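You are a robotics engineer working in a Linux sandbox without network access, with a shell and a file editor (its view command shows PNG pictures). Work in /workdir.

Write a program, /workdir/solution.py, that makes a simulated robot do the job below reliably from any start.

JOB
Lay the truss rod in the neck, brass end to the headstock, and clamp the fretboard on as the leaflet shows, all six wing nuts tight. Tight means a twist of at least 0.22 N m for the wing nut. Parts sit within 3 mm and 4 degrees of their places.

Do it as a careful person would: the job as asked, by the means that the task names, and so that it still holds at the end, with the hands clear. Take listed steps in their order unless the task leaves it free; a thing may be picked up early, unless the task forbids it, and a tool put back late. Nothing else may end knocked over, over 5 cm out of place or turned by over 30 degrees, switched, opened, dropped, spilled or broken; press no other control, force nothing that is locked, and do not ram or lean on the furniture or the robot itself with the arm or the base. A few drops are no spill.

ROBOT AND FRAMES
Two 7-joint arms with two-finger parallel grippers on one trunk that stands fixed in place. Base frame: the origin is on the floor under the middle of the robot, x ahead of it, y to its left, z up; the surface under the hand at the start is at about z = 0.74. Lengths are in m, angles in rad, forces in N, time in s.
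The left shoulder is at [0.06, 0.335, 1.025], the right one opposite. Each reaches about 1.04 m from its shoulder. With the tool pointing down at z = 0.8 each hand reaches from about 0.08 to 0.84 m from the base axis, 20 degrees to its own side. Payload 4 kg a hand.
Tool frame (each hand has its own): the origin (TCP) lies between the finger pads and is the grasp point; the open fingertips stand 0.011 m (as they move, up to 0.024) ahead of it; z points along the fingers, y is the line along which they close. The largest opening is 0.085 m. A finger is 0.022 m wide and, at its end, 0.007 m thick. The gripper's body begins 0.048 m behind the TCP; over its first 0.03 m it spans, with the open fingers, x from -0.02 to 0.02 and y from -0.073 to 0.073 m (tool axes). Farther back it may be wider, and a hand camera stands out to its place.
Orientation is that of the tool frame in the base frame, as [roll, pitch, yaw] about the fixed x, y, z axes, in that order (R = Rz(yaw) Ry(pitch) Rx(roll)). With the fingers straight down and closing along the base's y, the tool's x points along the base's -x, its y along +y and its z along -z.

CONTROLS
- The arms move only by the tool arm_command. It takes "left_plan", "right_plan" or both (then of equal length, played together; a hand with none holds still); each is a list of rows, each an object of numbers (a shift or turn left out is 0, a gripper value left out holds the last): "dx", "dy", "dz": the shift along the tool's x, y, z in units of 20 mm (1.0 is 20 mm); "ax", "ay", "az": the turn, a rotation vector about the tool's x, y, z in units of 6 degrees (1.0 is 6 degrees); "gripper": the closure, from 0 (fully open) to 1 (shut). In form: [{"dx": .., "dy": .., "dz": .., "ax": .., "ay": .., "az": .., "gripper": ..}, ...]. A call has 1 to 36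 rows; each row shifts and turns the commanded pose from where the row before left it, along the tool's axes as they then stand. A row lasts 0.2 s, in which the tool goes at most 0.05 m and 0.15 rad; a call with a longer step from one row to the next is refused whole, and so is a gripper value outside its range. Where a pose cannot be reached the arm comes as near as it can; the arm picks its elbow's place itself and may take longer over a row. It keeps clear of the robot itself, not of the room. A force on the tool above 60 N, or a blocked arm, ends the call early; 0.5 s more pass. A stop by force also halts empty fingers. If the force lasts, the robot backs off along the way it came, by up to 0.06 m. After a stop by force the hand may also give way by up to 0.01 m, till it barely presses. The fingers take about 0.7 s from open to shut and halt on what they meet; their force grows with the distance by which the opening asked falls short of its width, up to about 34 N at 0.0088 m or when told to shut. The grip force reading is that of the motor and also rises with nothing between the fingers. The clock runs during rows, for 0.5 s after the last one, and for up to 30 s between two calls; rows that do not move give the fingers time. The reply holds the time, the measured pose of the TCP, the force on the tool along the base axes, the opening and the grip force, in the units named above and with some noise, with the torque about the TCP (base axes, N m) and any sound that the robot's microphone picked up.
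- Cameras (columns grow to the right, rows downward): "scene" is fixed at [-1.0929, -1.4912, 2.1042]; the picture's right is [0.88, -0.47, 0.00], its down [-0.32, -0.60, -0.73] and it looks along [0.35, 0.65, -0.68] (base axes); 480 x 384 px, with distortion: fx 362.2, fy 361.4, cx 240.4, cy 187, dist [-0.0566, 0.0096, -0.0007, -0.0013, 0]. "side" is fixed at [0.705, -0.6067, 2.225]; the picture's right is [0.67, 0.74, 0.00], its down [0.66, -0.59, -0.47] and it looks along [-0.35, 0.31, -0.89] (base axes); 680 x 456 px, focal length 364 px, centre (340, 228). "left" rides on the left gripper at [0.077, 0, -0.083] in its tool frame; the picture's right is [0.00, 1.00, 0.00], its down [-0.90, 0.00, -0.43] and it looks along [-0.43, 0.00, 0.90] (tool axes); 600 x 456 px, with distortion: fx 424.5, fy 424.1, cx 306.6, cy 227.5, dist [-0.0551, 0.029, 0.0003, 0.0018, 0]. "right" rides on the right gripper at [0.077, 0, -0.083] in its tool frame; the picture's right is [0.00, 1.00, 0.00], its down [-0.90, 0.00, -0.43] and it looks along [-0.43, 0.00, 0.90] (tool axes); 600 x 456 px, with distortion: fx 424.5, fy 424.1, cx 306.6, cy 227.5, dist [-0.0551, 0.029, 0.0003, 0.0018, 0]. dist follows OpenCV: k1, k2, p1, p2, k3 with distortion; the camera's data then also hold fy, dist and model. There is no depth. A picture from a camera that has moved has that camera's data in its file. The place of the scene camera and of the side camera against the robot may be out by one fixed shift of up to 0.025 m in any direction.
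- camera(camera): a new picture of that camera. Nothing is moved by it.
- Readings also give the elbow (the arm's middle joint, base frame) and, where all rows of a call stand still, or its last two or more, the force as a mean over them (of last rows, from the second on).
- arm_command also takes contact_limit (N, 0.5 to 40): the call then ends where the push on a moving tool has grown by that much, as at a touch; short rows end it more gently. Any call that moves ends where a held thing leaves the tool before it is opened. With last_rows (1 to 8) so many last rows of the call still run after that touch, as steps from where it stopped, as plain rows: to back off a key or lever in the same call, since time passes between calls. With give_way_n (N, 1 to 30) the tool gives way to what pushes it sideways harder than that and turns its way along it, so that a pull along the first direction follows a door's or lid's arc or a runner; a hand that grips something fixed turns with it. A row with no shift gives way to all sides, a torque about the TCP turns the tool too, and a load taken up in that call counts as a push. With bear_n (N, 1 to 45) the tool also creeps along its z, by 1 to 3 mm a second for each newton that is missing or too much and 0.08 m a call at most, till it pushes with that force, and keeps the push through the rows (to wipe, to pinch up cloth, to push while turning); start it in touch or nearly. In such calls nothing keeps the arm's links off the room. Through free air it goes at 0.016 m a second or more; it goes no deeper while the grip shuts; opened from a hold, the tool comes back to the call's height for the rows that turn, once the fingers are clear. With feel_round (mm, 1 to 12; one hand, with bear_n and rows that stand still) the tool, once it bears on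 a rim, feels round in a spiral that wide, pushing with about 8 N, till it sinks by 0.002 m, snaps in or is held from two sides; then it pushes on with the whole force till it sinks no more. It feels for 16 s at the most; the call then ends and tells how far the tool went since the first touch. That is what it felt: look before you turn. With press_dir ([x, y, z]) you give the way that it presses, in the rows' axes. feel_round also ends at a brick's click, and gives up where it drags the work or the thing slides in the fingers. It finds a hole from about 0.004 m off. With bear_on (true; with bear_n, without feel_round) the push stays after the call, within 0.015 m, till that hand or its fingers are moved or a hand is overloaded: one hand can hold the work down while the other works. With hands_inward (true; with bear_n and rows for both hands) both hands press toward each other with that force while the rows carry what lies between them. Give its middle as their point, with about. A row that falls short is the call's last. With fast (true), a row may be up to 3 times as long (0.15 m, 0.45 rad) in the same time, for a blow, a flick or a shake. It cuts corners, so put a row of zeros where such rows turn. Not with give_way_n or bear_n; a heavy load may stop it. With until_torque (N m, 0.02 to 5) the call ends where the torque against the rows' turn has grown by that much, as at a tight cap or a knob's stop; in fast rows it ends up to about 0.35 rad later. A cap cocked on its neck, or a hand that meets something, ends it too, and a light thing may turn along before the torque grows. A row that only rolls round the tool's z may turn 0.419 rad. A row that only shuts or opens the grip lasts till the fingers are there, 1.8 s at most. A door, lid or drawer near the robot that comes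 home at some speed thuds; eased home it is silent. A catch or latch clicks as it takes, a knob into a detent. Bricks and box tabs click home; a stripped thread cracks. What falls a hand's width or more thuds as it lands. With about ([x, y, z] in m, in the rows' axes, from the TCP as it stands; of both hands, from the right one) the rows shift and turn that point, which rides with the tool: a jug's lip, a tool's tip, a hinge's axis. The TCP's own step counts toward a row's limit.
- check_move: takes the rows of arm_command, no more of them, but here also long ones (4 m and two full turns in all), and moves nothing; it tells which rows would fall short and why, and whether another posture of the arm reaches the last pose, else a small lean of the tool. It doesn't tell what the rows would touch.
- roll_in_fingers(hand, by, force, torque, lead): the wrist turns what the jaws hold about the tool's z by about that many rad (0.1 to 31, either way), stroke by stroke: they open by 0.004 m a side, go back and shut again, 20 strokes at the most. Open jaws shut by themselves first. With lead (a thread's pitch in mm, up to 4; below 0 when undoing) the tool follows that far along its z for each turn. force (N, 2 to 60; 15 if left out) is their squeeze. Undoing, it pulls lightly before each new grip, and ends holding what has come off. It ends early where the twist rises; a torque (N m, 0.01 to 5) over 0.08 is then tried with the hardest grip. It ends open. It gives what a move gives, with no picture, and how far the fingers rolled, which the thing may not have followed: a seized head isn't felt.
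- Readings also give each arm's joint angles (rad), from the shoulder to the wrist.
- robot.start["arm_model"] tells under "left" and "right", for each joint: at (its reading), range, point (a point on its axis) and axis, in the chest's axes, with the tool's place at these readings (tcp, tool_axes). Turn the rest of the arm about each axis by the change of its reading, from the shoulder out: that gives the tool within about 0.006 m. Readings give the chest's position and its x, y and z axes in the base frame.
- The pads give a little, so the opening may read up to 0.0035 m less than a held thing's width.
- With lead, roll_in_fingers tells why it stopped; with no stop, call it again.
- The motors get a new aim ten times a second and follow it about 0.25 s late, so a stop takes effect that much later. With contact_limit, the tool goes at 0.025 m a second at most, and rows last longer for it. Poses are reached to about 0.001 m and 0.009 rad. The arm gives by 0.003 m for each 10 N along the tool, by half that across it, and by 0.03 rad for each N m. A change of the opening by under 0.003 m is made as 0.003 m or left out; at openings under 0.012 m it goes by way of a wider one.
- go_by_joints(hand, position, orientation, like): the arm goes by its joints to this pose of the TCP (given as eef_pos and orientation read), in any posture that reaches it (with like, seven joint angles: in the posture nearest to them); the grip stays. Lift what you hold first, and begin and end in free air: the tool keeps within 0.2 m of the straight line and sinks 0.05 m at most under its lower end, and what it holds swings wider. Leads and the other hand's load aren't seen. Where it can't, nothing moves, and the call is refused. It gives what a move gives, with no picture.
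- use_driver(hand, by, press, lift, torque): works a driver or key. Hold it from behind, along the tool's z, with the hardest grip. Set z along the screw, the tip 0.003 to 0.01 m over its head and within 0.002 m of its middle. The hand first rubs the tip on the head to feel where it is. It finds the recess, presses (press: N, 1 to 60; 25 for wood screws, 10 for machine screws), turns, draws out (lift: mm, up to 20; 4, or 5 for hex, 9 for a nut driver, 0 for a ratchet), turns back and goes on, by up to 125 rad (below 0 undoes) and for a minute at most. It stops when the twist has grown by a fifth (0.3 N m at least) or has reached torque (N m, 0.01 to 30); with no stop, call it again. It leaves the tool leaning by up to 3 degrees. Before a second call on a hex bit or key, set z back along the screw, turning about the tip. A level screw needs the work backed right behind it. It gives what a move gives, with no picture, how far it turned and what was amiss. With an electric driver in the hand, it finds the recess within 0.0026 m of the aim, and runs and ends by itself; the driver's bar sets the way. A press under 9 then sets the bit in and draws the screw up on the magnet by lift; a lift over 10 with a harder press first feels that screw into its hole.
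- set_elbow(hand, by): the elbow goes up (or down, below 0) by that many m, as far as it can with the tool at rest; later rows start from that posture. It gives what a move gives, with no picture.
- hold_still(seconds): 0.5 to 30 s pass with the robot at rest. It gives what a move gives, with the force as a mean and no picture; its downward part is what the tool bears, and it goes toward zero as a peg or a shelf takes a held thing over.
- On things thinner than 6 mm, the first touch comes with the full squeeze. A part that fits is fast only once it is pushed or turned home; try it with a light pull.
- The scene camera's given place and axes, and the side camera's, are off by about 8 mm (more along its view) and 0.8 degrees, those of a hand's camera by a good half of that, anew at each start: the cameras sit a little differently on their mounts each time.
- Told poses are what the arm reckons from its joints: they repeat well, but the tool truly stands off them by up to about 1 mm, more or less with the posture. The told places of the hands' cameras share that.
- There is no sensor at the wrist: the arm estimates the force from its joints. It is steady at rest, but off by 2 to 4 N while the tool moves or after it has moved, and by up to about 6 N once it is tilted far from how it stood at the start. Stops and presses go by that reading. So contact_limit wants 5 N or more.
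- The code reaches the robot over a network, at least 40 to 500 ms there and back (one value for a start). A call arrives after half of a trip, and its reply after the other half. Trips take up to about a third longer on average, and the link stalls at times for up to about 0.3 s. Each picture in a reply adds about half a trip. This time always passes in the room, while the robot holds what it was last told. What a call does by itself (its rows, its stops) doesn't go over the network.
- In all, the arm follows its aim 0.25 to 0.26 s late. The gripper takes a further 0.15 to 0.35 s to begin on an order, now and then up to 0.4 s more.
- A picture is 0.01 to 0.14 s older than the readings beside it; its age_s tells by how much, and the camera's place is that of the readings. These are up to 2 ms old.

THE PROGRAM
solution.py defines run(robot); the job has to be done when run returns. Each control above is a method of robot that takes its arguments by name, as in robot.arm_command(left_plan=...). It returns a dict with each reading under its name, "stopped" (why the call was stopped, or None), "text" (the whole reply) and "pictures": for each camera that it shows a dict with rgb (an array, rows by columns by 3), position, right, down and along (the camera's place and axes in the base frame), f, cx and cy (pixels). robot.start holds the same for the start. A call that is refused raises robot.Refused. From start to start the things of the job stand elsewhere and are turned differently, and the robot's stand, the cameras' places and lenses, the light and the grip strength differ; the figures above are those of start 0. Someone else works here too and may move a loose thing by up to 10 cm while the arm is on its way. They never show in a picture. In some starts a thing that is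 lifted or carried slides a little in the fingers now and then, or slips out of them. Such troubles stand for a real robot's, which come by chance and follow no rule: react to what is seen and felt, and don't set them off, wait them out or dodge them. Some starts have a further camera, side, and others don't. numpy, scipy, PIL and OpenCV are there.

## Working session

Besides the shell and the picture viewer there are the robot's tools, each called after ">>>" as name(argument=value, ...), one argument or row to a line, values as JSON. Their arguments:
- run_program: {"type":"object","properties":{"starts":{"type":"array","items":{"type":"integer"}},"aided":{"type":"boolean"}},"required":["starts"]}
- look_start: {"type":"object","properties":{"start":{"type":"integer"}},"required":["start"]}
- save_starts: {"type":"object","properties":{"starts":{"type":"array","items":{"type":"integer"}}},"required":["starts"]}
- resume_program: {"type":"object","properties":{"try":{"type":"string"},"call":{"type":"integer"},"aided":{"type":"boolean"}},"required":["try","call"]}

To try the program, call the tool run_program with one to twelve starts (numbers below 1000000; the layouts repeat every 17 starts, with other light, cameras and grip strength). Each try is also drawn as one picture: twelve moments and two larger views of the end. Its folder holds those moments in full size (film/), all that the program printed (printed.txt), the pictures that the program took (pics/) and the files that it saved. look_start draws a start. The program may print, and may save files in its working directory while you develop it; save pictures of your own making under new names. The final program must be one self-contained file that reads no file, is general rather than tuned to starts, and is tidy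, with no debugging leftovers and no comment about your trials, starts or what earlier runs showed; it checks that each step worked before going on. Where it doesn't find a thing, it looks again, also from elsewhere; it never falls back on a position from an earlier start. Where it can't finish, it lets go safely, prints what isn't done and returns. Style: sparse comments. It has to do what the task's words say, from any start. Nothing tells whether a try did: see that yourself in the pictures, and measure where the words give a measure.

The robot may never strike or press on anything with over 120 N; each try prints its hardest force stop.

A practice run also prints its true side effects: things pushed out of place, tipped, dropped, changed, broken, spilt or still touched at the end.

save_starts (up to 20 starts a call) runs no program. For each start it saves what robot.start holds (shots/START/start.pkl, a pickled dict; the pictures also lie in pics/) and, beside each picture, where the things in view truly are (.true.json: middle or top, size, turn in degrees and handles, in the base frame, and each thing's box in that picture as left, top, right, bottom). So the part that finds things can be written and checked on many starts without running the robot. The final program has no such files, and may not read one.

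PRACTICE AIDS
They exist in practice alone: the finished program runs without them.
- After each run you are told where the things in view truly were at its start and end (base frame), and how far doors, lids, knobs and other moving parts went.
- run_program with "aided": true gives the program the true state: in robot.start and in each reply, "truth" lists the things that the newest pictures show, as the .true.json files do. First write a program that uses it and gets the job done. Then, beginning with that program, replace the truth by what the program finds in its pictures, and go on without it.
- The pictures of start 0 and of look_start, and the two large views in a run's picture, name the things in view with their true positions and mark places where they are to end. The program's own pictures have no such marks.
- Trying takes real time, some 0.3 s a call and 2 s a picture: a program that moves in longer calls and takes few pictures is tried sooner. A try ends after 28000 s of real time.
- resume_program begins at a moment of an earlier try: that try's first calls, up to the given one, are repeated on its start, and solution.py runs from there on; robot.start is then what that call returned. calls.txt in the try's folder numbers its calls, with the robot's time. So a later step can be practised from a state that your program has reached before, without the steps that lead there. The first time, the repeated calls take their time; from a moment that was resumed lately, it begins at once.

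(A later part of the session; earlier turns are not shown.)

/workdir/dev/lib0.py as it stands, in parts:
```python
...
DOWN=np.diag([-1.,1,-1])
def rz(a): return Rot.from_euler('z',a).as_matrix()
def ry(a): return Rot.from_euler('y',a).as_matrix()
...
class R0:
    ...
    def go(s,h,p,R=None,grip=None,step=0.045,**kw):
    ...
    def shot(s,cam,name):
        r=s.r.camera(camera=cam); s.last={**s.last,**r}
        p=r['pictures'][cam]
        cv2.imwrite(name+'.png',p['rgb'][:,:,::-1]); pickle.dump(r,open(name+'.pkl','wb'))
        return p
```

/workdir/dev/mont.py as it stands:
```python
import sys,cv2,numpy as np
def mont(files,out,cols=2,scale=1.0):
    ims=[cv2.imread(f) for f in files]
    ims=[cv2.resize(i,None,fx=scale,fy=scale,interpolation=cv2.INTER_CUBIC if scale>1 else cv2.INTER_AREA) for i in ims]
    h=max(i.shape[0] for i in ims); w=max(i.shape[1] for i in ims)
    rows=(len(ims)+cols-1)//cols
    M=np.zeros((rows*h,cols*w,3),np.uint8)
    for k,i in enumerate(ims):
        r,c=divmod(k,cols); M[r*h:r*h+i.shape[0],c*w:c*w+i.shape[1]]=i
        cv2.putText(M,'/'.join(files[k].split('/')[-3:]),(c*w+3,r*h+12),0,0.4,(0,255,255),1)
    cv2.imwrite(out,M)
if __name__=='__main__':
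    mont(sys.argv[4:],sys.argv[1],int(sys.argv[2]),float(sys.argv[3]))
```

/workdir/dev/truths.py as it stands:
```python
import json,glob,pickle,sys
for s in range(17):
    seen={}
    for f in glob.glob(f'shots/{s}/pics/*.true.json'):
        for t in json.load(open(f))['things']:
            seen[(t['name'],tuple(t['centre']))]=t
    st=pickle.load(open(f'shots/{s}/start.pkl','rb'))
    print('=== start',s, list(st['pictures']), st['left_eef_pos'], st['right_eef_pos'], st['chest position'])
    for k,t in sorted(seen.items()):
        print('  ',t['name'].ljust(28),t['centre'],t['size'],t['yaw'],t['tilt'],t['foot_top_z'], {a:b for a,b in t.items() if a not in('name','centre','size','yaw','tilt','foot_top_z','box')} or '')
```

>>> run_program(
  starts=[0],
  aided=true,
)

```text
start 0: the program ran to its end; ended at 16 s after 15 calls; force stops 0; side effects: none; picture: runs/003_start0/film.png
truly, at the start (base frame, m): blue truss rod middle [0.773, 0.376, 0.745], turned -89.0 degrees; slotted rosewood fretboard middle [0.697, 0.354, 0.76], turned -86.0 degrees; long maple caul middle [0.689, -0.137, 0.752], turned -92.0 degrees; brass locating pin middle [0.604, -0.231, 0.766], turned -88.0 degrees; brass locating pin middle [0.606, -0.287, 0.766], turned -88.0 degrees; red clamp bar middle [0.758, 0.031, 0.746], turned -8.0 degrees; red clamp bar middle [0.759, -0.156, 0.746], turned 0.0 degrees; red clamp bar middle [0.879, -0.212, 0.746], turned 5.0 degrees; wing nut middle [0.433, -0.005, 0.748], turned -54.0 degrees; wing nut middle [0.694, -0.403, 0.748], turned 45.0 degrees; wing nut middle [0.761, -0.27, 0.748], turned 4.0 degrees; wing nut middle [0.545, -0.194, 0.757], turned -39.0 degrees; wing nut middle [0.774, -0.331, 0.748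], turned 120.0 degrees; wing nut board middle [0.557, -0.261, 0.75], turned -88.0 degrees; neck clamping jig middle [0.557, 0.19, 0.79], turned -90.0 degrees; short brace middle [0.567, -0.564, 0.745], turned 0.0 degrees
truly, at the end (base frame, m): blue truss rod middle [0.773, 0.376, 0.745], turned -89.0 degrees; slotted rosewood fretboard middle [0.697, 0.354, 0.76], turned -86.0 degrees; long maple caul middle [0.689, -0.137, 0.752], turned -92.0 degrees; brass locating pin middle [0.604, -0.231, 0.766], turned -88.0 degrees; brass locating pin middle [0.606, -0.287, 0.766], turned -88.0 degrees; red clamp bar middle [0.758, 0.031, 0.746], turned -8.0 degrees; red clamp bar middle [0.759, -0.156, 0.746], turned 0.0 degrees; red clamp bar middle [0.879, -0.212, 0.746], turned 5.0 degrees; wing nut middle [0.694, -0.403, 0.748], turned 45.0 degrees; wing nut middle [0.761, -0.27, 0.748], turned 4.0 degrees; wing nut middle [0.545, -0.194, 0.757], turned -39.0 degrees; wing nut middle [0.774, -0.331, 0.748], turned 120.0 degrees; wing nut board middle [0.557, -0.261, 0.75], turned -88.0 degrees; neck clamping jig middle [0.557, 0.19, 0.79], turned -90.0 degrees; leaflet middle [0.897, 0.105, 0.873], turned -91.0 degrees; short brace middle [0.567, -0.564, 0.745], turned 0.0 degrees
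['Refused', 'start']
go left [0.62 0.1  1.05] err [-0.3 -0.9 -0.2] [ 0.03 -0.   -0.08] None t 1.8 []
t: 1.8
left_eef_pos: [0.6197, 0.0991, 1.0498]
left_orientation: [3.141, 0.45, 3.14]
left_ft_force: [-0.6, -1.0, -1.3]
left_ft_torque: [0.16, -0.3, 0.22]
left_width: 0.085
left_grip_force: 0.1
left_joint angles: [0.157, 0.499, -0.553, 1.363, 0.599, 1.026, 2.302]
left_elbow: [0.257, 0.3049, 1.3958]
right_eef_pos: [0.5449, -0.3108, 0.998]
right_orientation: [-3.141, 0.002, 3.141]
right_ft_force: [-1.6, 0.2, 1.4]
right_ft_torque: [0.0, -0.25, -0.02]
right_width: 0.085
right_grip_force: 0.1
right_joint angles: [-0.548, 0.688, -1.089, 1.398, 0.607, 1.412, 2.606]
right_elbow: [0.28, -0.4742, 1.353]
left joints allow a turn about the tool's z of: [0.873, -6.283]
chest position: [-0.0001, 0.0, 1.0249]
chest axes: [[1.0, 0.0, 0.0], [0.0, 1.0, 0.0], [0.0, 0.0, 1.0]]
dict_keys(['stopped', 'text', 't', 'left_eef_pos', 'left_orientation', 'left_ft_force', 'left_ft_torque', 'left_width', 'left_grip_force', 'left_joint angles', 'left_elbow', 'right_eef_pos', 'right_orientation', 'right_ft_force', 'right_ft_torque', 'right_width', 'right_grip_force', 'right_joint angles', 'right_elbow', "left joints allow a turn about the tool's z of", 'chest position', 'chest axes', 'truth', 'pictures'])
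taken
go left [0.74 0.2  0.99] err [0.6 1.  0.1] [-0.08  0.06 -0.08] None t 3.9 []
go left [0.74 0.08 0.99] err [ 0.3  0.3 -1.3] [0.18 0.06 0.19] None t 5.7 []
go left [ 0.74 -0.04  0.99] err [-0.2 -0.1  1.4] [ 0.18 -0.06  0.13] None t 7.4 []
go left [ 0.74 -0.04  0.9 ] err [-0.1 -0.7 -0.9] [-0.08 -0.4   0.06] None t 9.3 []
go left [0.74 0.08 0.9 ] err [0.2 0.3 1.4] [-0.3   0.23 -0.03] None t 11.2 []
go left [0.74 0.2  0.9 ] err [ 1.1 -1.9 -1.4] [ 0.19  0.11 -0.3 ] None t 13.7 []
go left [0.62 0.1  1.05] err [-0.9 -0.2  0.3] [-0.02 -0.34  0.08] None t 16.0 []
```

```bash
cd /workdir; ls runs/003_start0 runs/003_start0/pics; cat runs/003_start0/calls.txt; python3 - <<'E'
import cv2,numpy as np
d='runs/003_start0/'
ims=[cv2.imread(d+n+'.png')[::-1,::-1] for n in ['leaf0','leafa0','leafa1','leafa2','leafb2','leafb1']]
cv2.imwrite('view/a.png',np.vstack([np.hstack(ims[:3]),np.hstack(ims[3:])]))
E
```

```text
runs/003_start0:
calls.txt
film
film.png
leaf0.pkl
leaf0.png
leafa0.pkl
leafa0.png
leafa1.pkl
leafa1.png
leafa2.pkl
leafa2.png
leafb0.pkl
leafb0.png
leafb1.pkl
leafb1.png
leafb2.pkl
leafb2.png
pics
printed.txt
solution.py

runs/003_start0/pics:
000_left.json
000_left.png
000_right.json
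000_right.png
000_scene.json
000_scene.png
000_side.json
000_side.png
002_left.json
002_left.png
004_left.json
004_left.png
007_left.json
007_left.png
009_left.json
009_left.png
011_left.json
011_left.png
014_left.json
014_left.png
016_left.json
016_left.png
1 1.8 s arm_command
2 2.1 s camera
3 3.9 s arm_command
4 4.2 s camera
5 5.7 s arm_command
6 5.9 s camera
7 7.4 s arm_command
8 7.7 s camera
9 9.3 s arm_command
10 9.6 s camera
11 11.2 s arm_command
12 11.5 s camera
13 13.7 s arm_command
14 14.0 s camera
15 16.0 s arm_command
```

View /workdir/view/a.png

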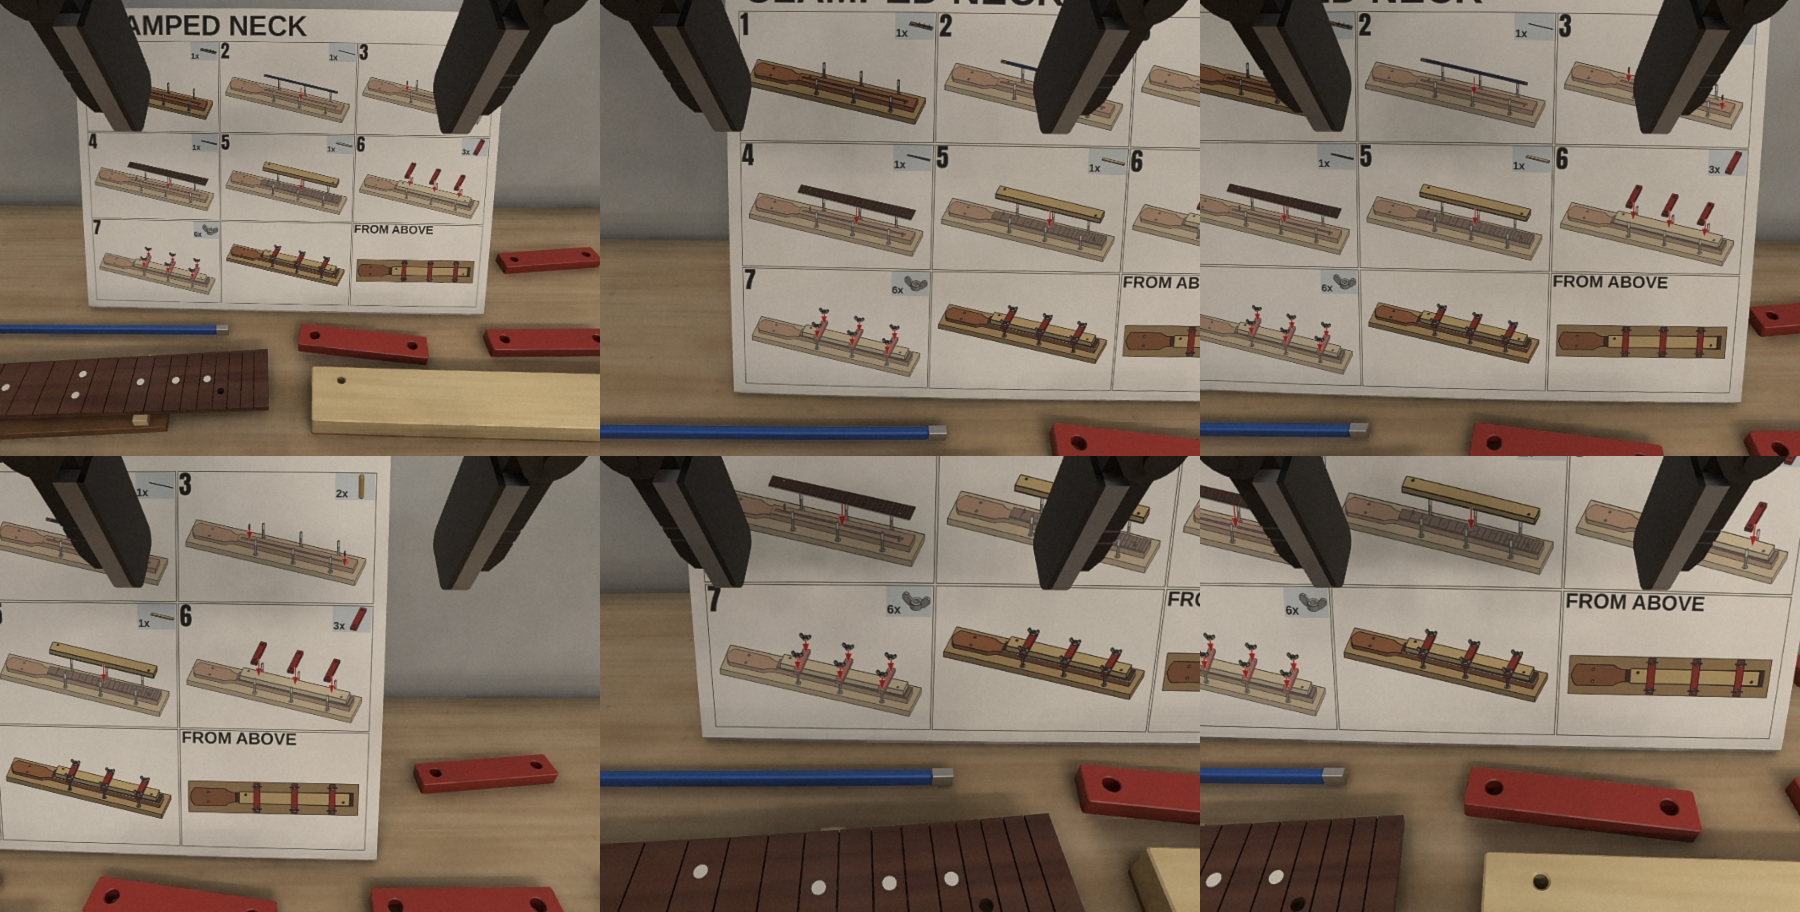

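```bash
cd /workdir
cat dev/lib0.py > solution.py; cat >> solution.py <<'E'
CAMP=np.array([0.077,0,-0.083]); CAMA=np.array([-0.43,0,0.903])
def view(b,h,target,dist,yaw,tilt,name):
    R=rz(yaw)@ry(tilt)@DOWN
    c=np.array(target)-R@CAMA*dist
    b.go(h,c-R@CAMP,R)
    b.shot(h,name)
def run(robot):
    b=R0(robot)
    print(json.dumps(robot.start['truth'])[:1500])
    b.go('right',[0.40,-0.45,1.05])
    k=0
    for y in [-0.10,0.03,0.16,0.29,0.42]:
        view(b,'left',[0.59,y,0.78],0.26,0,0.3,'L%02d'%k);k+=1
    for y in [0.55,0.42,0.29,0.16]:
        view(b,'left',[0.70,y,0.76],0.22,0,0.1,'L%02d'%k);k+=1
    for yaw,tilt,d in [(0.8,0.0,0.25),(1.57,0.0,0.25),(1.57,0.4,0.25),(2.4,0.3,0.3),(3.1,0.44,0.25),(3.1,0.0,0.3),(1.6,-0.3,0.3)]:
        view(b,'left',[0.62,0.25,0.77],d,yaw,tilt,'L%02d'%k);k+=1
    view(b,'left',[0.557,0.30,0.78],0.17,1.57,0.2,'L%02d'%k);k+=1
    b.go('left',[0.45,0.35,1.0],rz(0.2)@DOWN)
    for g in [0,0.25,0.5,0.75,1.0]:
        b.last=robot.arm_command(left_plan=[dict(gripper=g)]*4)
        print(g,b.last['left_width'],b.last['left_grip_force'])
        b.shot('left','G%d'%(g*100))
    b.go('left',[0.35,0.45,1.05],DOWN,grip=0)
    k=0
    for t,d,yaw,tilt in [([0.56,-0.26,0.76],0.25,0,0.3),([0.57,-0.23,0.76],0.17,0,0.3),([0.6,-0.26,0.76],0.17,0,-0.3),([0.56,-0.1,0.78],0.2,0,0.2),([0.7,-0.05,0.76],0.22,0,0.0),([0.72,-0.3,0.75],0.2,0,0.0),
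        ([0.62,-0.25,0.75],0.3,0.8,0.0),([0.6,-0.2,0.75],0.25,1.57,0.0),([0.6,-0.2,0.75],0.25,2.3,0.3),([0.72,-0.3,0.75],0.2,3.1,0.44),([0.75,-0.15,0.75],0.2,3.1,0.44),([0.6,-0.2,0.75],0.3,3.1,0.2),([0.545,-0.194,0.757],0.155,3.1,0.44),([0.433,-0.005,0.748],0.16,2.2,0.44),([0.433,-0.005,0.748],0.16,2.2,-0.4),([0.433,-0.005,0.748],0.16,0.63,-0.4)]:
        view(b,'right',t,d,yaw,tilt,'R%02d'%k);k+=1
    print(b.last['text'])
E
```

```text
(no output)
```

>>> run_program(
  starts=[0],
  aided=true,
)

```text
start 0: the program ran to its end; ended at 94 s after 79 calls; force stops 0; side effects: none; picture: runs/004_start0/film.png
truly, at the start (base frame, m): blue truss rod middle [0.773, 0.376, 0.745], turned -89.0 degrees; slotted rosewood fretboard middle [0.697, 0.354, 0.76], turned -86.0 degrees; long maple caul middle [0.689, -0.137, 0.752], turned -92.0 degrees; brass locating pin middle [0.604, -0.231, 0.766], turned -88.0 degrees; brass locating pin middle [0.606, -0.287, 0.766], turned -88.0 degrees; red clamp bar middle [0.758, 0.031, 0.746], turned -8.0 degrees; red clamp bar middle [0.759, -0.156, 0.746], turned 0.0 degrees; red clamp bar middle [0.879, -0.212, 0.746], turned 5.0 degrees; wing nut middle [0.433, -0.005, 0.748], turned -54.0 degrees; wing nut middle [0.694, -0.403, 0.748], turned 45.0 degrees; wing nut middle [0.761, -0.27, 0.748], turned 4.0 degrees; wing nut middle [0.545, -0.194, 0.757], turned -39.0 degrees; wing nut middle [0.774, -0.331, 0.748], turned 120.0 degrees; wing nut board middle [0.557, -0.261, 0.75], turned -88.0 degrees; neck clamping jig middle [0.557, 0.19, 0.79], turned -90.0 degrees; short brace middle [0.567, -0.564, 0.745], turned 0.0 degrees
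truly, at the end (base frame, m): blue truss rod middle [0.773, 0.376, 0.745], turned -89.0 degrees; slotted rosewood fretboard middle [0.697, 0.354, 0.76], turned -86.0 degrees; long maple caul middle [0.689, -0.137, 0.752], turned -92.0 degrees; red clamp bar middle [0.758, 0.031, 0.746], turned -8.0 degrees; red clamp bar middle [0.759, -0.156, 0.746], turned 0.0 degrees; red clamp bar middle [0.879, -0.212, 0.746], turned 5.0 degrees; wing nut middle [0.433, -0.005, 0.748], turned -54.0 degrees; wing nut middle [0.694, -0.403, 0.748], turned 45.0 degrees; wing nut middle [0.761, -0.27, 0.748], turned 4.0 degrees; wing nut middle [0.774, -0.331, 0.748], turned 120.0 degrees; neck clamping jig middle [0.557, 0.19, 0.79], turned -90.0 degrees; wing nut board middle [0.557, -0.261, 0.75], turned -88.0 degrees
-0.2  0.9  0.8] [0.09 0.17 0.02] None t 23.2 []
go left [0.5988 0.2281 0.9128] err [ 0.3 -0.9 -1.9] [-0.34 -0.35 -0.02] None t 26.3 []
go left [0.62   0.2195 0.9128] err [-0.6  0.2  0.8] [ 0.11  0.09 -0.25] None t 29.4 []
go left [0.62   0.2775 0.9134] err [-0.4 -0.3  0.4] [-0.29  0.02  0.25] None t 31.2 []
go left [0.6157 0.254  0.9649] err [ 0.4  1.2 -1.3] [-0.05 -0.11 -0.07] None t 33.5 []
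go left [0.5868 0.2514 0.9121] err [-0.4 -1.2  0.7] [-0.08  0.12  0.05] None t 35.9 []
go left [0.672  0.2478 0.9579] err [-0.6 -0.1 -0.3] [-0.03  0.   -0.31] None t 38.0 []
go left [0.6231 0.1448 0.9341] err [ 0.8  0.4 -0.5] [ 0.23 -0.19 -0.14] None t 41.4 []
go left [0.557  0.3178 0.8483] err [ 0.1 -0.7  1.3] [-0.06 -0.03  0.38] None t 44.3 []
go left [0.45 0.35 1.  ] err [0.2 0.  0.2] [-0.22  0.07 -0.14] None t 47.4 []
0 0.085 0.0
0.25 0.0644 0.0
0.5 0.0425 0.1
0.75 0.0211 0.0
1.0 0.0 24.3
go left [0.35 0.45 1.05] err [ 0.3 -0.1  0.3] [ 0.21 -0.11  0.09] None t 61.4 []
go right [ 0.573  -0.26    0.9054] err [-1.  -1.8  1.5] [-0.09  0.   -0.18] None t 64.3 []
go right [ 0.5946 -0.23    0.8262] err [-0.3  0.3 -1.2] [0.36 0.   0.32] None t 66.6 []
go right [ 0.5829 -0.26    0.8285] err [-0.3  0.4  1.1] [-0.09  0.   -0.23] None t 68.8 []
go right [ 0.5706 -0.1     0.8774] err [ 0.4  0.9 -1.2] [-0.02 -0.17  0.1 ] None t 70.9 []
go right [ 0.6824 -0.05    0.8757] err [ 0.2 -0.8 -0.3] [-0.21  0.17  0.03] None t 72.8 []
go right [ 0.711  -0.3     0.8476] err [-0.6  2.6 -1.4] [-0.21  0.17  0.03] None t 75.9 []
go right [ 0.5838 -0.2873  0.9379] err [-0.7 -1.5 -0.6] [ 0.43 -0.3  -0.37] None t 79.1 []
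go right [ 0.6    -0.2305  0.8928] err [-15.7 -47.4  37.5] [  0.21  -0.29 -37.38] None t 80.9 []
go right [ 0.5913 -0.1903  0.8954] err [ -7.8 -87.3  33.9] [ 18.91   0.46 -77.99] None t 82.2 []
go right [ 0.6866 -0.2986  0.8421] err [-103.1   21.1   87.3] [  28.36   13.01 -122.01] None t 83.6 []
go right [ 0.7166 -0.1486  0.8421] err [-134.6 -129.4   86.4] [  28.36   13.01 -122.01] None t 84.9 []
go right [ 0.6136 -0.2006  0.9445] err [-31.6 -76.2 -16.2] [  13.45    5.55 -123.42] None t 86.3 []
go right [ 0.5114 -0.1926  0.8041] err [ 68.1 -83.1 123.4] [  28.69   12.42 -121.05] None t 87.6 []
go right [0.4132 0.0222 0.8001] err [ 141.9 -258.1  110.2] [ 23.58  -1.29 -61.16] None t 89.2 []
go right [ 0.4426 -0.0183  0.8078] err [ 107.4 -208.3   98.3] [-25.75  -5.44 -60.66] None t 90.5 []
go right [ 0.4198 -0.0147  0.8078] err [-1.9 -1.6  2. ] [0.28 0.56 0.27] None t 94.0 []
taken
```

```bash
cd /workdir; head -c 2500 runs/004_start0/printed.txt; python3 dev/mont.py view/a.png 3 1 runs/004_start0/L0{0,2,3,4,5,6}.png; python3 dev/mont.py view/b.png 3 1 runs/004_start0/{L16,G0,G50,G100,R01,R02}.png
```

```text
[{"name": "blue truss rod", "centre": [0.773, 0.376, 0.745], "size": [0.425, 0.006, 0.009], "yaw": -89.0, "tilt": 0, "foot_top_z": [0.74, 0.749]}, {"name": "slotted rosewood fretboard", "centre": [0.697, 0.354, 0.76], "size": [0.47, 0.057, 0.006], "yaw": -86.0, "tilt": 0, "foot_top_z": [0.757, 0.763]}, {"name": "long maple caul", "centre": [0.689, -0.137, 0.752], "size": [0.44, 0.05, 0.024], "yaw": -92.0, "tilt": 0, "foot_top_z": [0.74, 0.764]}, {"name": "brass locating pin", "centre": [0.604, -0.231, 0.766], "size": [0.005, 0.005, 0.03], "yaw": -88.0, "tilt": 0, "foot_top_z": [0.751, 0.781]}, {"name": "brass locating pin", "centre": [0.606, -0.287, 0.766], "size": [0.005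, 0.005, 0.03], "yaw": -88.0, "tilt": 0, "foot_top_z": [0.751, 0.781]}, {"name": "red clamp bar", "centre": [0.758, 0.031, 0.746], "size": [0.025, 0.124, 0.012], "yaw": -8.0, "tilt": 0, "foot_top_z": [0.74, 0.752]}, {"name": "red clamp bar", "centre": [0.759, -0.156, 0.746], "size": [0.025, 0.124, 0.012], "yaw": 0.0, "tilt": 0, "foot_top_z": [0.74, 0.752]}, {"name": "red clamp bar", "centre": [0.879, -0.212, 0.746], "size": [0.025, 0.124, 0.012], "yaw": 5.0, "tilt": 0, "foot_top_z": [0.74, 0.752]}, {"name": "wing nut", "centre": [0.433, -0.005, 0.748], "size": [0.039, 0.017, 0.021], "yaw": -54.0, "tilt": 90, "foot_top_z": [0.74, 0.757]}, {"name": "wing nut", "centre": [0.694, -0.403, 0.748], "size": [0.039, 0.017, 0.021], "yaw": 45.0, "tilt": 90, "foot_top_z": [0.74, 0.757]}, {"name": "wing nut", "centre": [0
go right [ 0.4  -0.45  1.05] err [ 1.  -0.1  0.1] [ 0.   -0.    0.13] None t 2.4 []
go left [ 0.6016 -0.1     0.9353] err [-31.7  44.2  19.9] [-0.2  -3.78  0.08] None t 5.5 []
go left [0.6016 0.03   0.9353] err [-0.3 -1.   0.7] [-0.2   0.23 -0.14] None t 7.3 []
go left [0.6016 0.16   0.9353] err [-0.4  0.9 -1. ] [ 0.31 -0.17  0.11] None t 10.0 []
go left [0.6016 0.29   0.9353] err [-0.2 -0.4 -0.4] [-0.25  0.    0.05] None t 11.7 []
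go left [0.6016 0.42   0.9353] err [ 0.3  0.3 -0.2] [-0.09 -0.    0.12] None t 13.6 []
go left [0.694  0.55   0.8768] err [-23.8 -30.9  15. ] [0.19 2.75 0.47] None t 17.9 []
go left [0.694  0.42   0.8768] err [0.1 0.8 0.6] [0.09 0.06 0.43] None t 19.7 []
go left [0.694  0.29   0.8768] err [-0.7  0.  -0.1] [ 0.09  0.06 -0.1 ] None t 21.4 []
go left [0.694  0.16   0.8768] err [-0.2  0.9  0.8] [0.09 0.17 0.02] None t 23.2 []
go left [0.5988 0.2281 0.9128] err [ 0.3 -0.9 -1.9] [-0.34 -0.35 -0.02] None t 26.3 []
go left [0.62   0.2195 0.9128] err [-0.6  0.2  0.8
```

View /workdir/view/a.png

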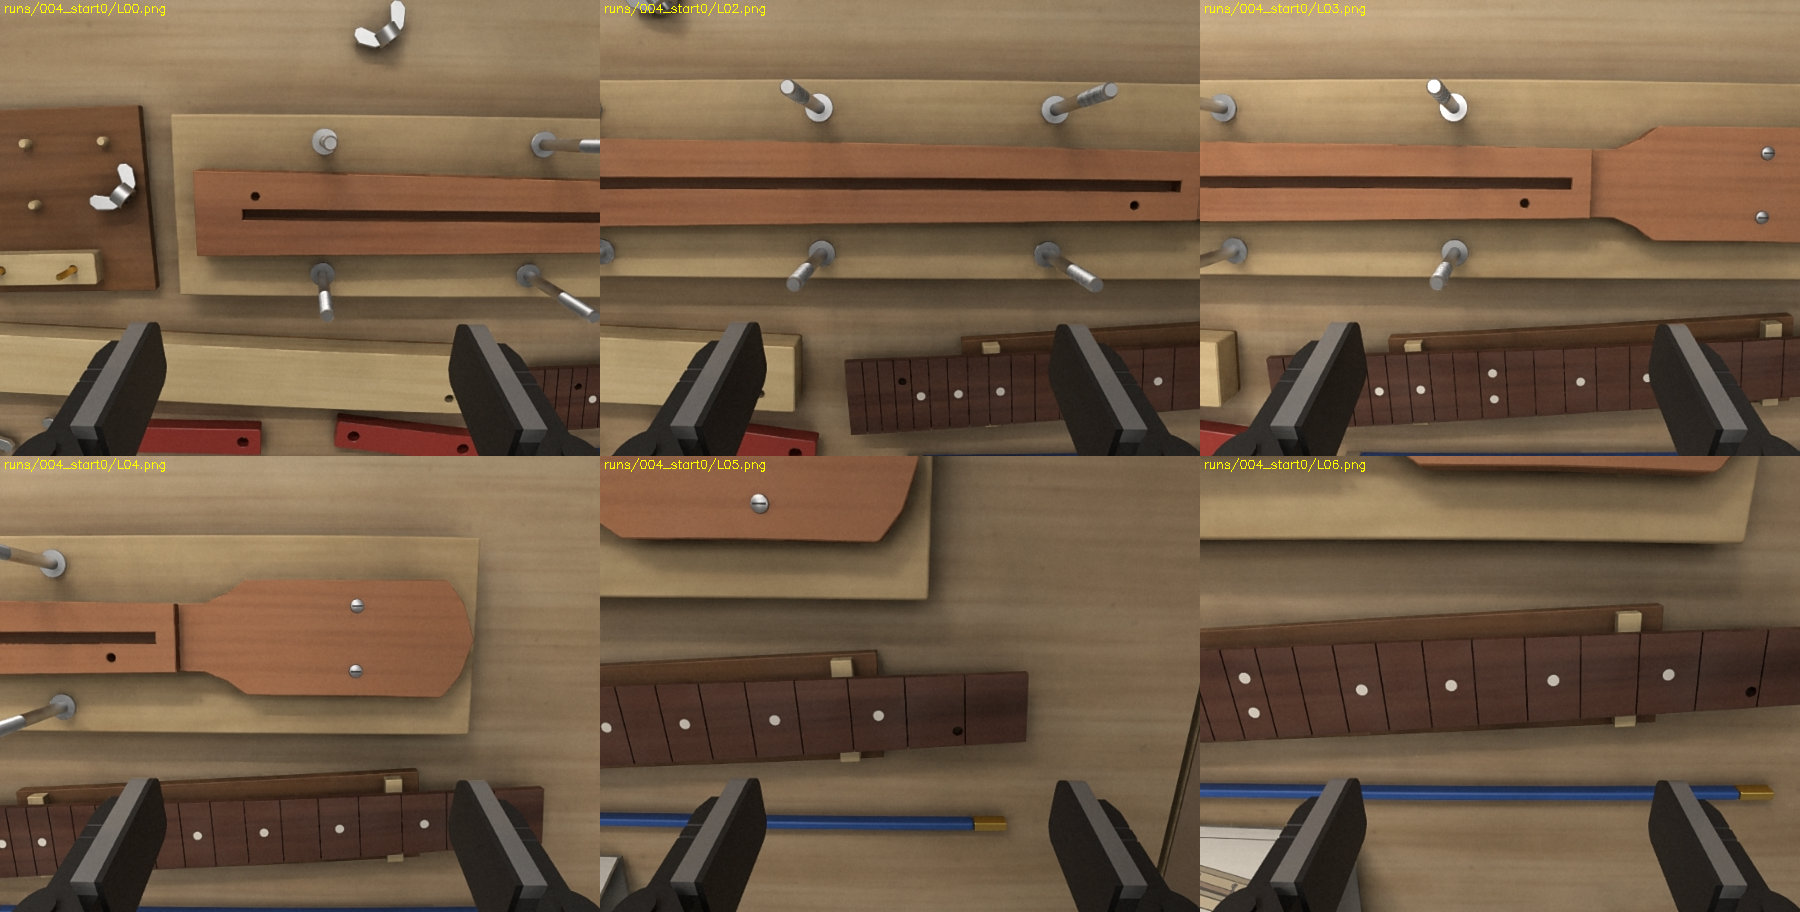

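View /workdir/view/b.png

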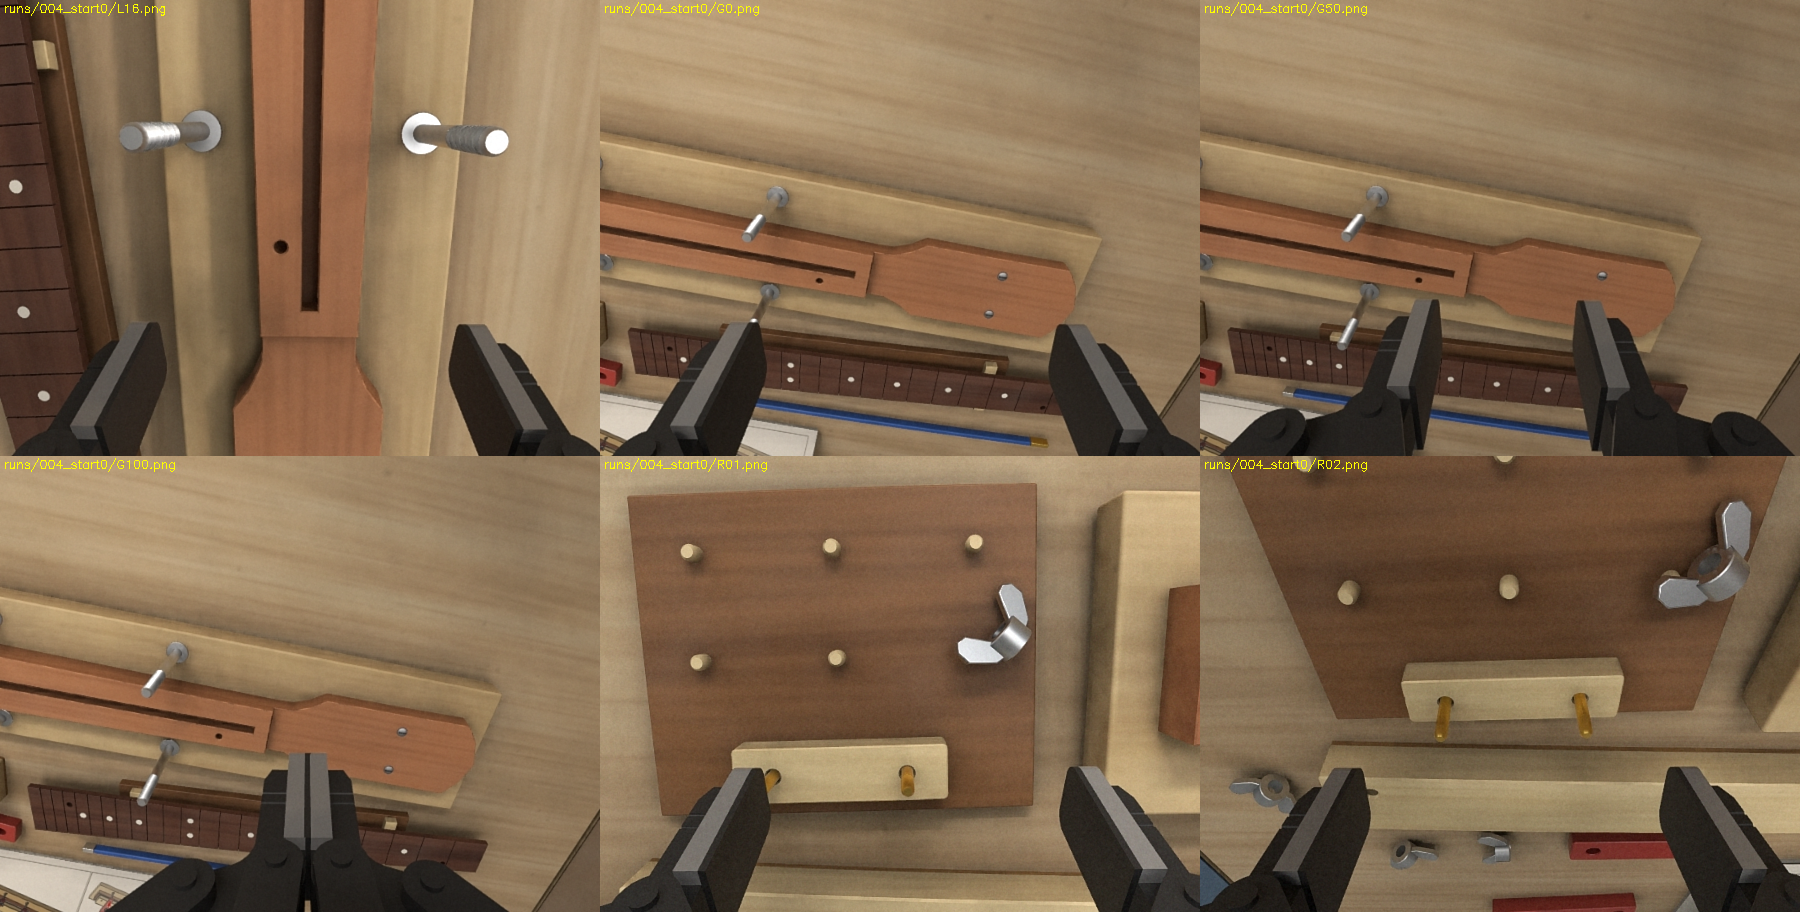

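```bash
cd /workdir; cat > dev/zoom.py <<'E'
import sys,cv2,numpy as np
# zoom.py out scale half file:x:y ...
out=sys.argv[1]; s=int(sys.argv[2]); h=int(sys.argv[3]); T=[]
for a in sys.argv[4:]:
    f,x,y=a.split(':'); x=int(x);y=int(y)
    im=cv2.copyMakeBorder(cv2.imread(f),h,h,h,h,0)
    c=cv2.resize(im[y:y+2*h,x:x+2*h],None,fx=s,fy=s,interpolation=cv2.INTER_CUBIC)
    cv2.putText(c,a.split('/')[-1],(3,12),0,0.4,(0,255,255),1); T.append(c)
n=max(1,1700//(2*h*s))
while len(T)%n and len(T)>n: T.append(T[0]*0)
cv2.imwrite(out,np.vstack([np.hstack(T[i:i+n]) for i in range(0,len(T),n)]))
E
d=runs/004_start0; python3 dev/zoom.py view/a.png 4 52 $d/R01.png:395:170 $d/R02.png:505:100 $d/R02.png:240:260 $d/L16.png:470:138 $d/L16.png:290:270 $d/R02.png:65:335 $d/L00.png:380:30 $d/G100.png:308:340; python3 dev/mont.py view/b.png 3 1 $d/R{05,04,15}.png
```

```text
(no output)
```

View /workdir/view/a.png

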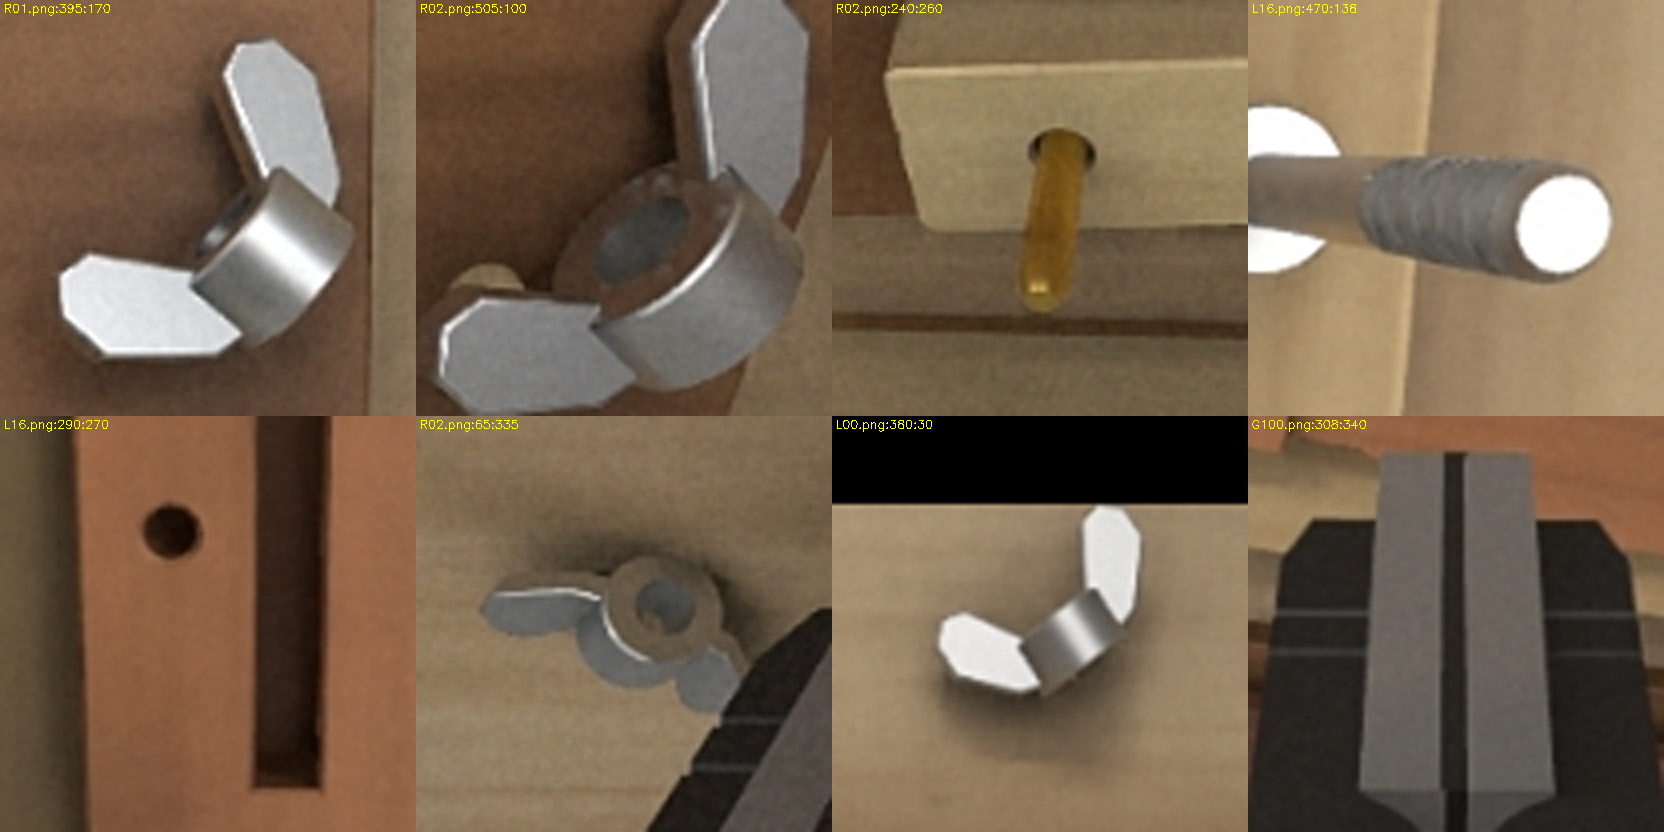

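View /workdir/view/b.png

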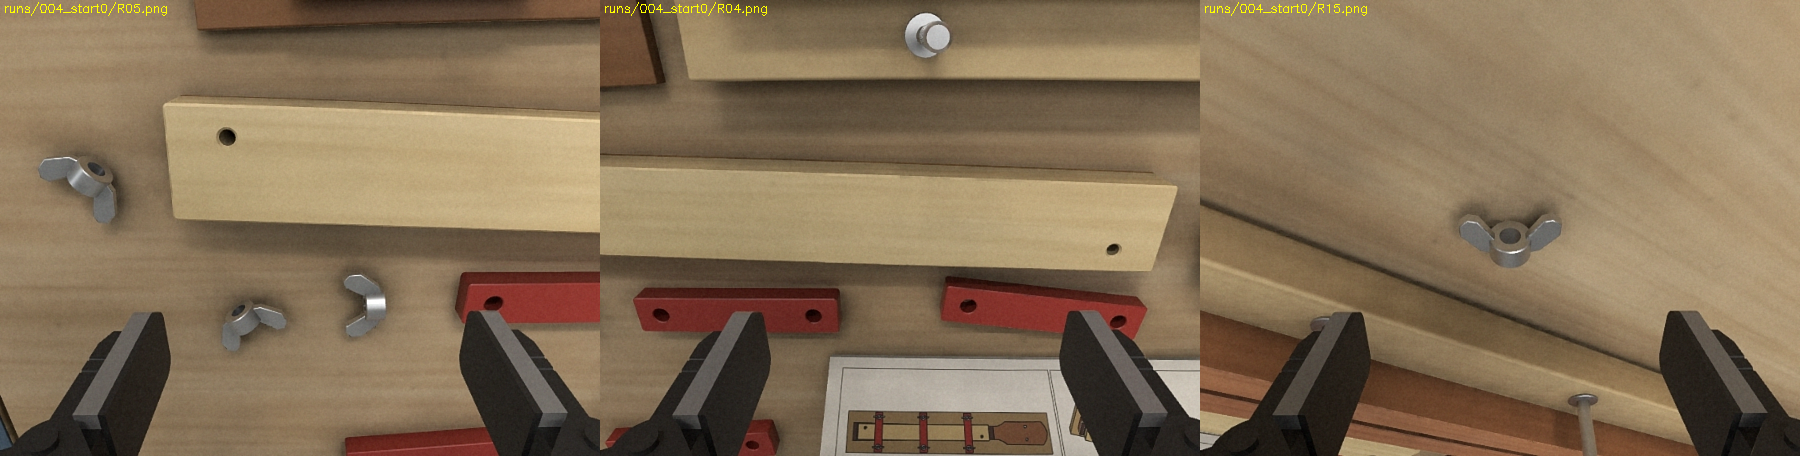

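```bash
cd /workdir; cat > dev/t1.py <<'E'
import pickle,glob,numpy as np
from scipy.spatial.transform import Rotation as Rot
np.set_printoptions(precision=4,suppress=True,linewidth=200)
def mount(r,h):
    p=r['pictures'][h]; R=Rot.from_euler('xyz',r[h+'_orientation']).as_matrix()
    C=np.array([p['right'],p['down'],p['along']]).T
    return R.T@(p['position']-np.array(r[h+'_eef_pos']))*1000, Rot.from_matrix(R.T@C).as_euler('zyx',degrees=True)
for s in range(17):
    r=pickle.load(open(f'shots/{s}/start.pkl','rb'))
    print(s,*mount(r,'left'),*mount(r,'right'),[ (r['pictures'][h]['f'],r['pictures'][h]['cx'],r['pictures'][h]['cy'],r['pictures'][h]['rgb'].shape[:2]) for h in ['left']], r['pictures']['left']['dist'], r['pictures']['right']['f'])
r=pickle.load(open('runs/004_start0/L03.pkl','rb')); print(r.keys())
for f in sorted(glob.glob('runs/004_start0/L*.pkl'))[::2]:
    r=pickle.load(open(f,'rb'))
    try: print(f,*mount(r,'left'))
    except Exception as e: print(e);break
E
python3 dev/t1.py
```

```text
0 [ 77.2681  -0.5551 -82.9449] [ 90.0595 -25.5827   0.0073] [ 75.6326  -1.8943 -83.2503] [ 89.9415 -25.5433  -0.0607] [(424.5, 306.6, 227.5, (456, 600))] [-0.0551  0.029   0.0003  0.0018  0.    ] 424.5
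1 [ 76.4346  -0.4103 -83.0525] [ 89.9678 -25.3972   0.0033] [ 75.3496   0.4045 -83.4259] [ 90.0243 -25.44     0.0986] [(424.5, 306.6, 227.5, (456, 600))] [-0.0551  0.029   0.0003  0.0018  0.    ] 424.5
2 [ 76.7996  -0.6947 -82.9996] [ 89.9682 -25.3991  -0.0246] [ 74.8017  -0.9469 -83.3004] [ 90.0634 -25.3862   0.061 ] [(424.5, 306.6, 227.5, (456, 600))] [-0.0551  0.029   0.0003  0.0018  0.    ] 424.5
3 [ 77.4     -0.0879 -83.    ] [ 89.9985 -25.5887  -0.0067] [ 77.1365  -1.6262 -83.1535] [ 89.9963 -25.5434  -0.0567] [(424.5, 306.6, 227.5, (456, 600))] [-0.0551  0.029   0.0003  0.0018  0.    ] 424.5
4 [ 76.3664  -0.3197 -83.0476] [ 89.9312 -25.5649   0.0265] [ 75.2338   1.0882 -83.449 ] [ 89.8866 -25.4792  -0.0056] [(424.5, 306.6, 227.5, (456, 600))] [-0.0551  0.029   0.0003  0.0018  0.    ] 424.5
5 [ 76.7002  -0.6025 -82.7998] [ 90.0375 -25.4734   0.0267] [ 75.2331  -0.2978 -83.4512] [ 89.972  -25.4665   0.0169] [(424.5, 306.6, 227.5, (456, 600))] [-0.0551  0.029   0.0003  0.0018  0.    ] 424.5
6 [ 77.1001   0.1348 -83.0001] [ 89.9835 -25.5067  -0.0467] [ 78.2343   0.0044 -82.9567] [ 90.0004 -25.4845  -0.0807] [(424.5, 306.6, 227.5, (456, 600))] [-0.0551  0.029   0.0003  0.0018  0.    ] 424.5
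7 [ 76.4997   0.3962 -82.9002] [ 90.0086 -25.4299  -0.0928] [ 77.1994   1.5807 -83.0991] [ 89.9682 -25.4991  -0.0492] [(424.5, 306.6, 227.5, (456, 600))] [-0.0551  0.029   0.0003  0.0018  0.    ] 424.5
8 [ 77.7997   0.1901 -83.1001] [ 89.9821 -25.399    0.011 ] [ 77.5987  -2.1136 -83.1035] [ 89.9047 -25.4118  -0.007 ] [(424.5, 306.6, 227.5, (456, 600))] [-0.0551  0.029   0.0003  0.0018  0.    ] 424.5
9 [ 75.9999   0.096  -82.8001] [ 89.9453 -25.4683  -0.0922] [ 76.7651   1.8904 -83.1108] [ 89.8848 -25.4031  -0.0996] [(424.5, 306.6, 227.5, (456, 600))] [-0.0551  0.029   0.0003  0.0018  0.    ] 424.5
10 [ 76.3     -0.2011 -82.9998] [ 89.9966 -25.4042  -0.0361] [ 75.4977   1.6528 -83.1975] [ 89.9791 -25.4555   0.0081] [(424.5, 306.6, 227.5, (456, 600))] [-0.0551  0.029   0.0003  0.0018  0.    ] 424.5
11 [ 76.9991   0.5889 -82.9002] [ 89.9913 -25.5196  -0.1187] [ 78.5828   0.1243 -83.3225] [ 89.9283 -25.4672  -0.1465] [(424.5, 306.6, 227.5, (456, 600))] [-0.0551  0.029   0.0003  0.0018  0.    ] 424.5
12 [ 76.4991   0.5725 -83.2004] [ 90.0455 -25.4556  -0.142 ] [ 78.1337   0.4214 -83.1889] [ 89.9306 -25.5027  -0.0902] [(424.5, 306.6, 227.5, (456, 600))] [-0.0551  0.029   0.0003  0.0018  0.    ] 424.5
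13 [ 76.3671   0.6278 -82.9471] [ 89.9752 -25.588    0.0319] [ 77.0009   1.6867 -83.0974] [ 89.9644 -25.5375   0.0178] [(424.5, 306.6, 227.5, (456, 600))] [-0.0551  0.029   0.0003  0.0018  0.    ] 424.5
14 [ 77.3335  -0.256  -83.2545] [ 89.9829 -25.4538   0.0103] [ 75.6365  -1.5285 -83.0505] [ 89.9481 -25.4049  -0.0372] [(424.5, 306.6, 227.5, (456, 600))] [-0.0551  0.029   0.0003  0.0018  0.    ] 424.5
15 [ 76.1645  -0.2619 -83.3081] [ 89.9099 -25.5761  -0.0471] [ 75.4993   1.3771 -83.0979] [ 90.0073 -25.6144  -0.0262] [(424.5, 306.6, 227.5, (456, 600))] [-0.0551  0.029   0.0003  0.0018  0.    ] 424.5
16 [ 76.9997  -0.4964 -83.0003] [ 89.8157 -25.6142  -0.0819] [ 75.6997  -0.5969 -83.3003] [ 89.8711 -25.6118  -0.0683] [(424.5, 306.6, 227.5, (456, 600))] [-0.0551  0.029   0.0003  0.0018  0.    ] 424.5
dict_keys(['stopped', 'text', 'taken', 'truth', 'pictures'])
'left_orientation'
```

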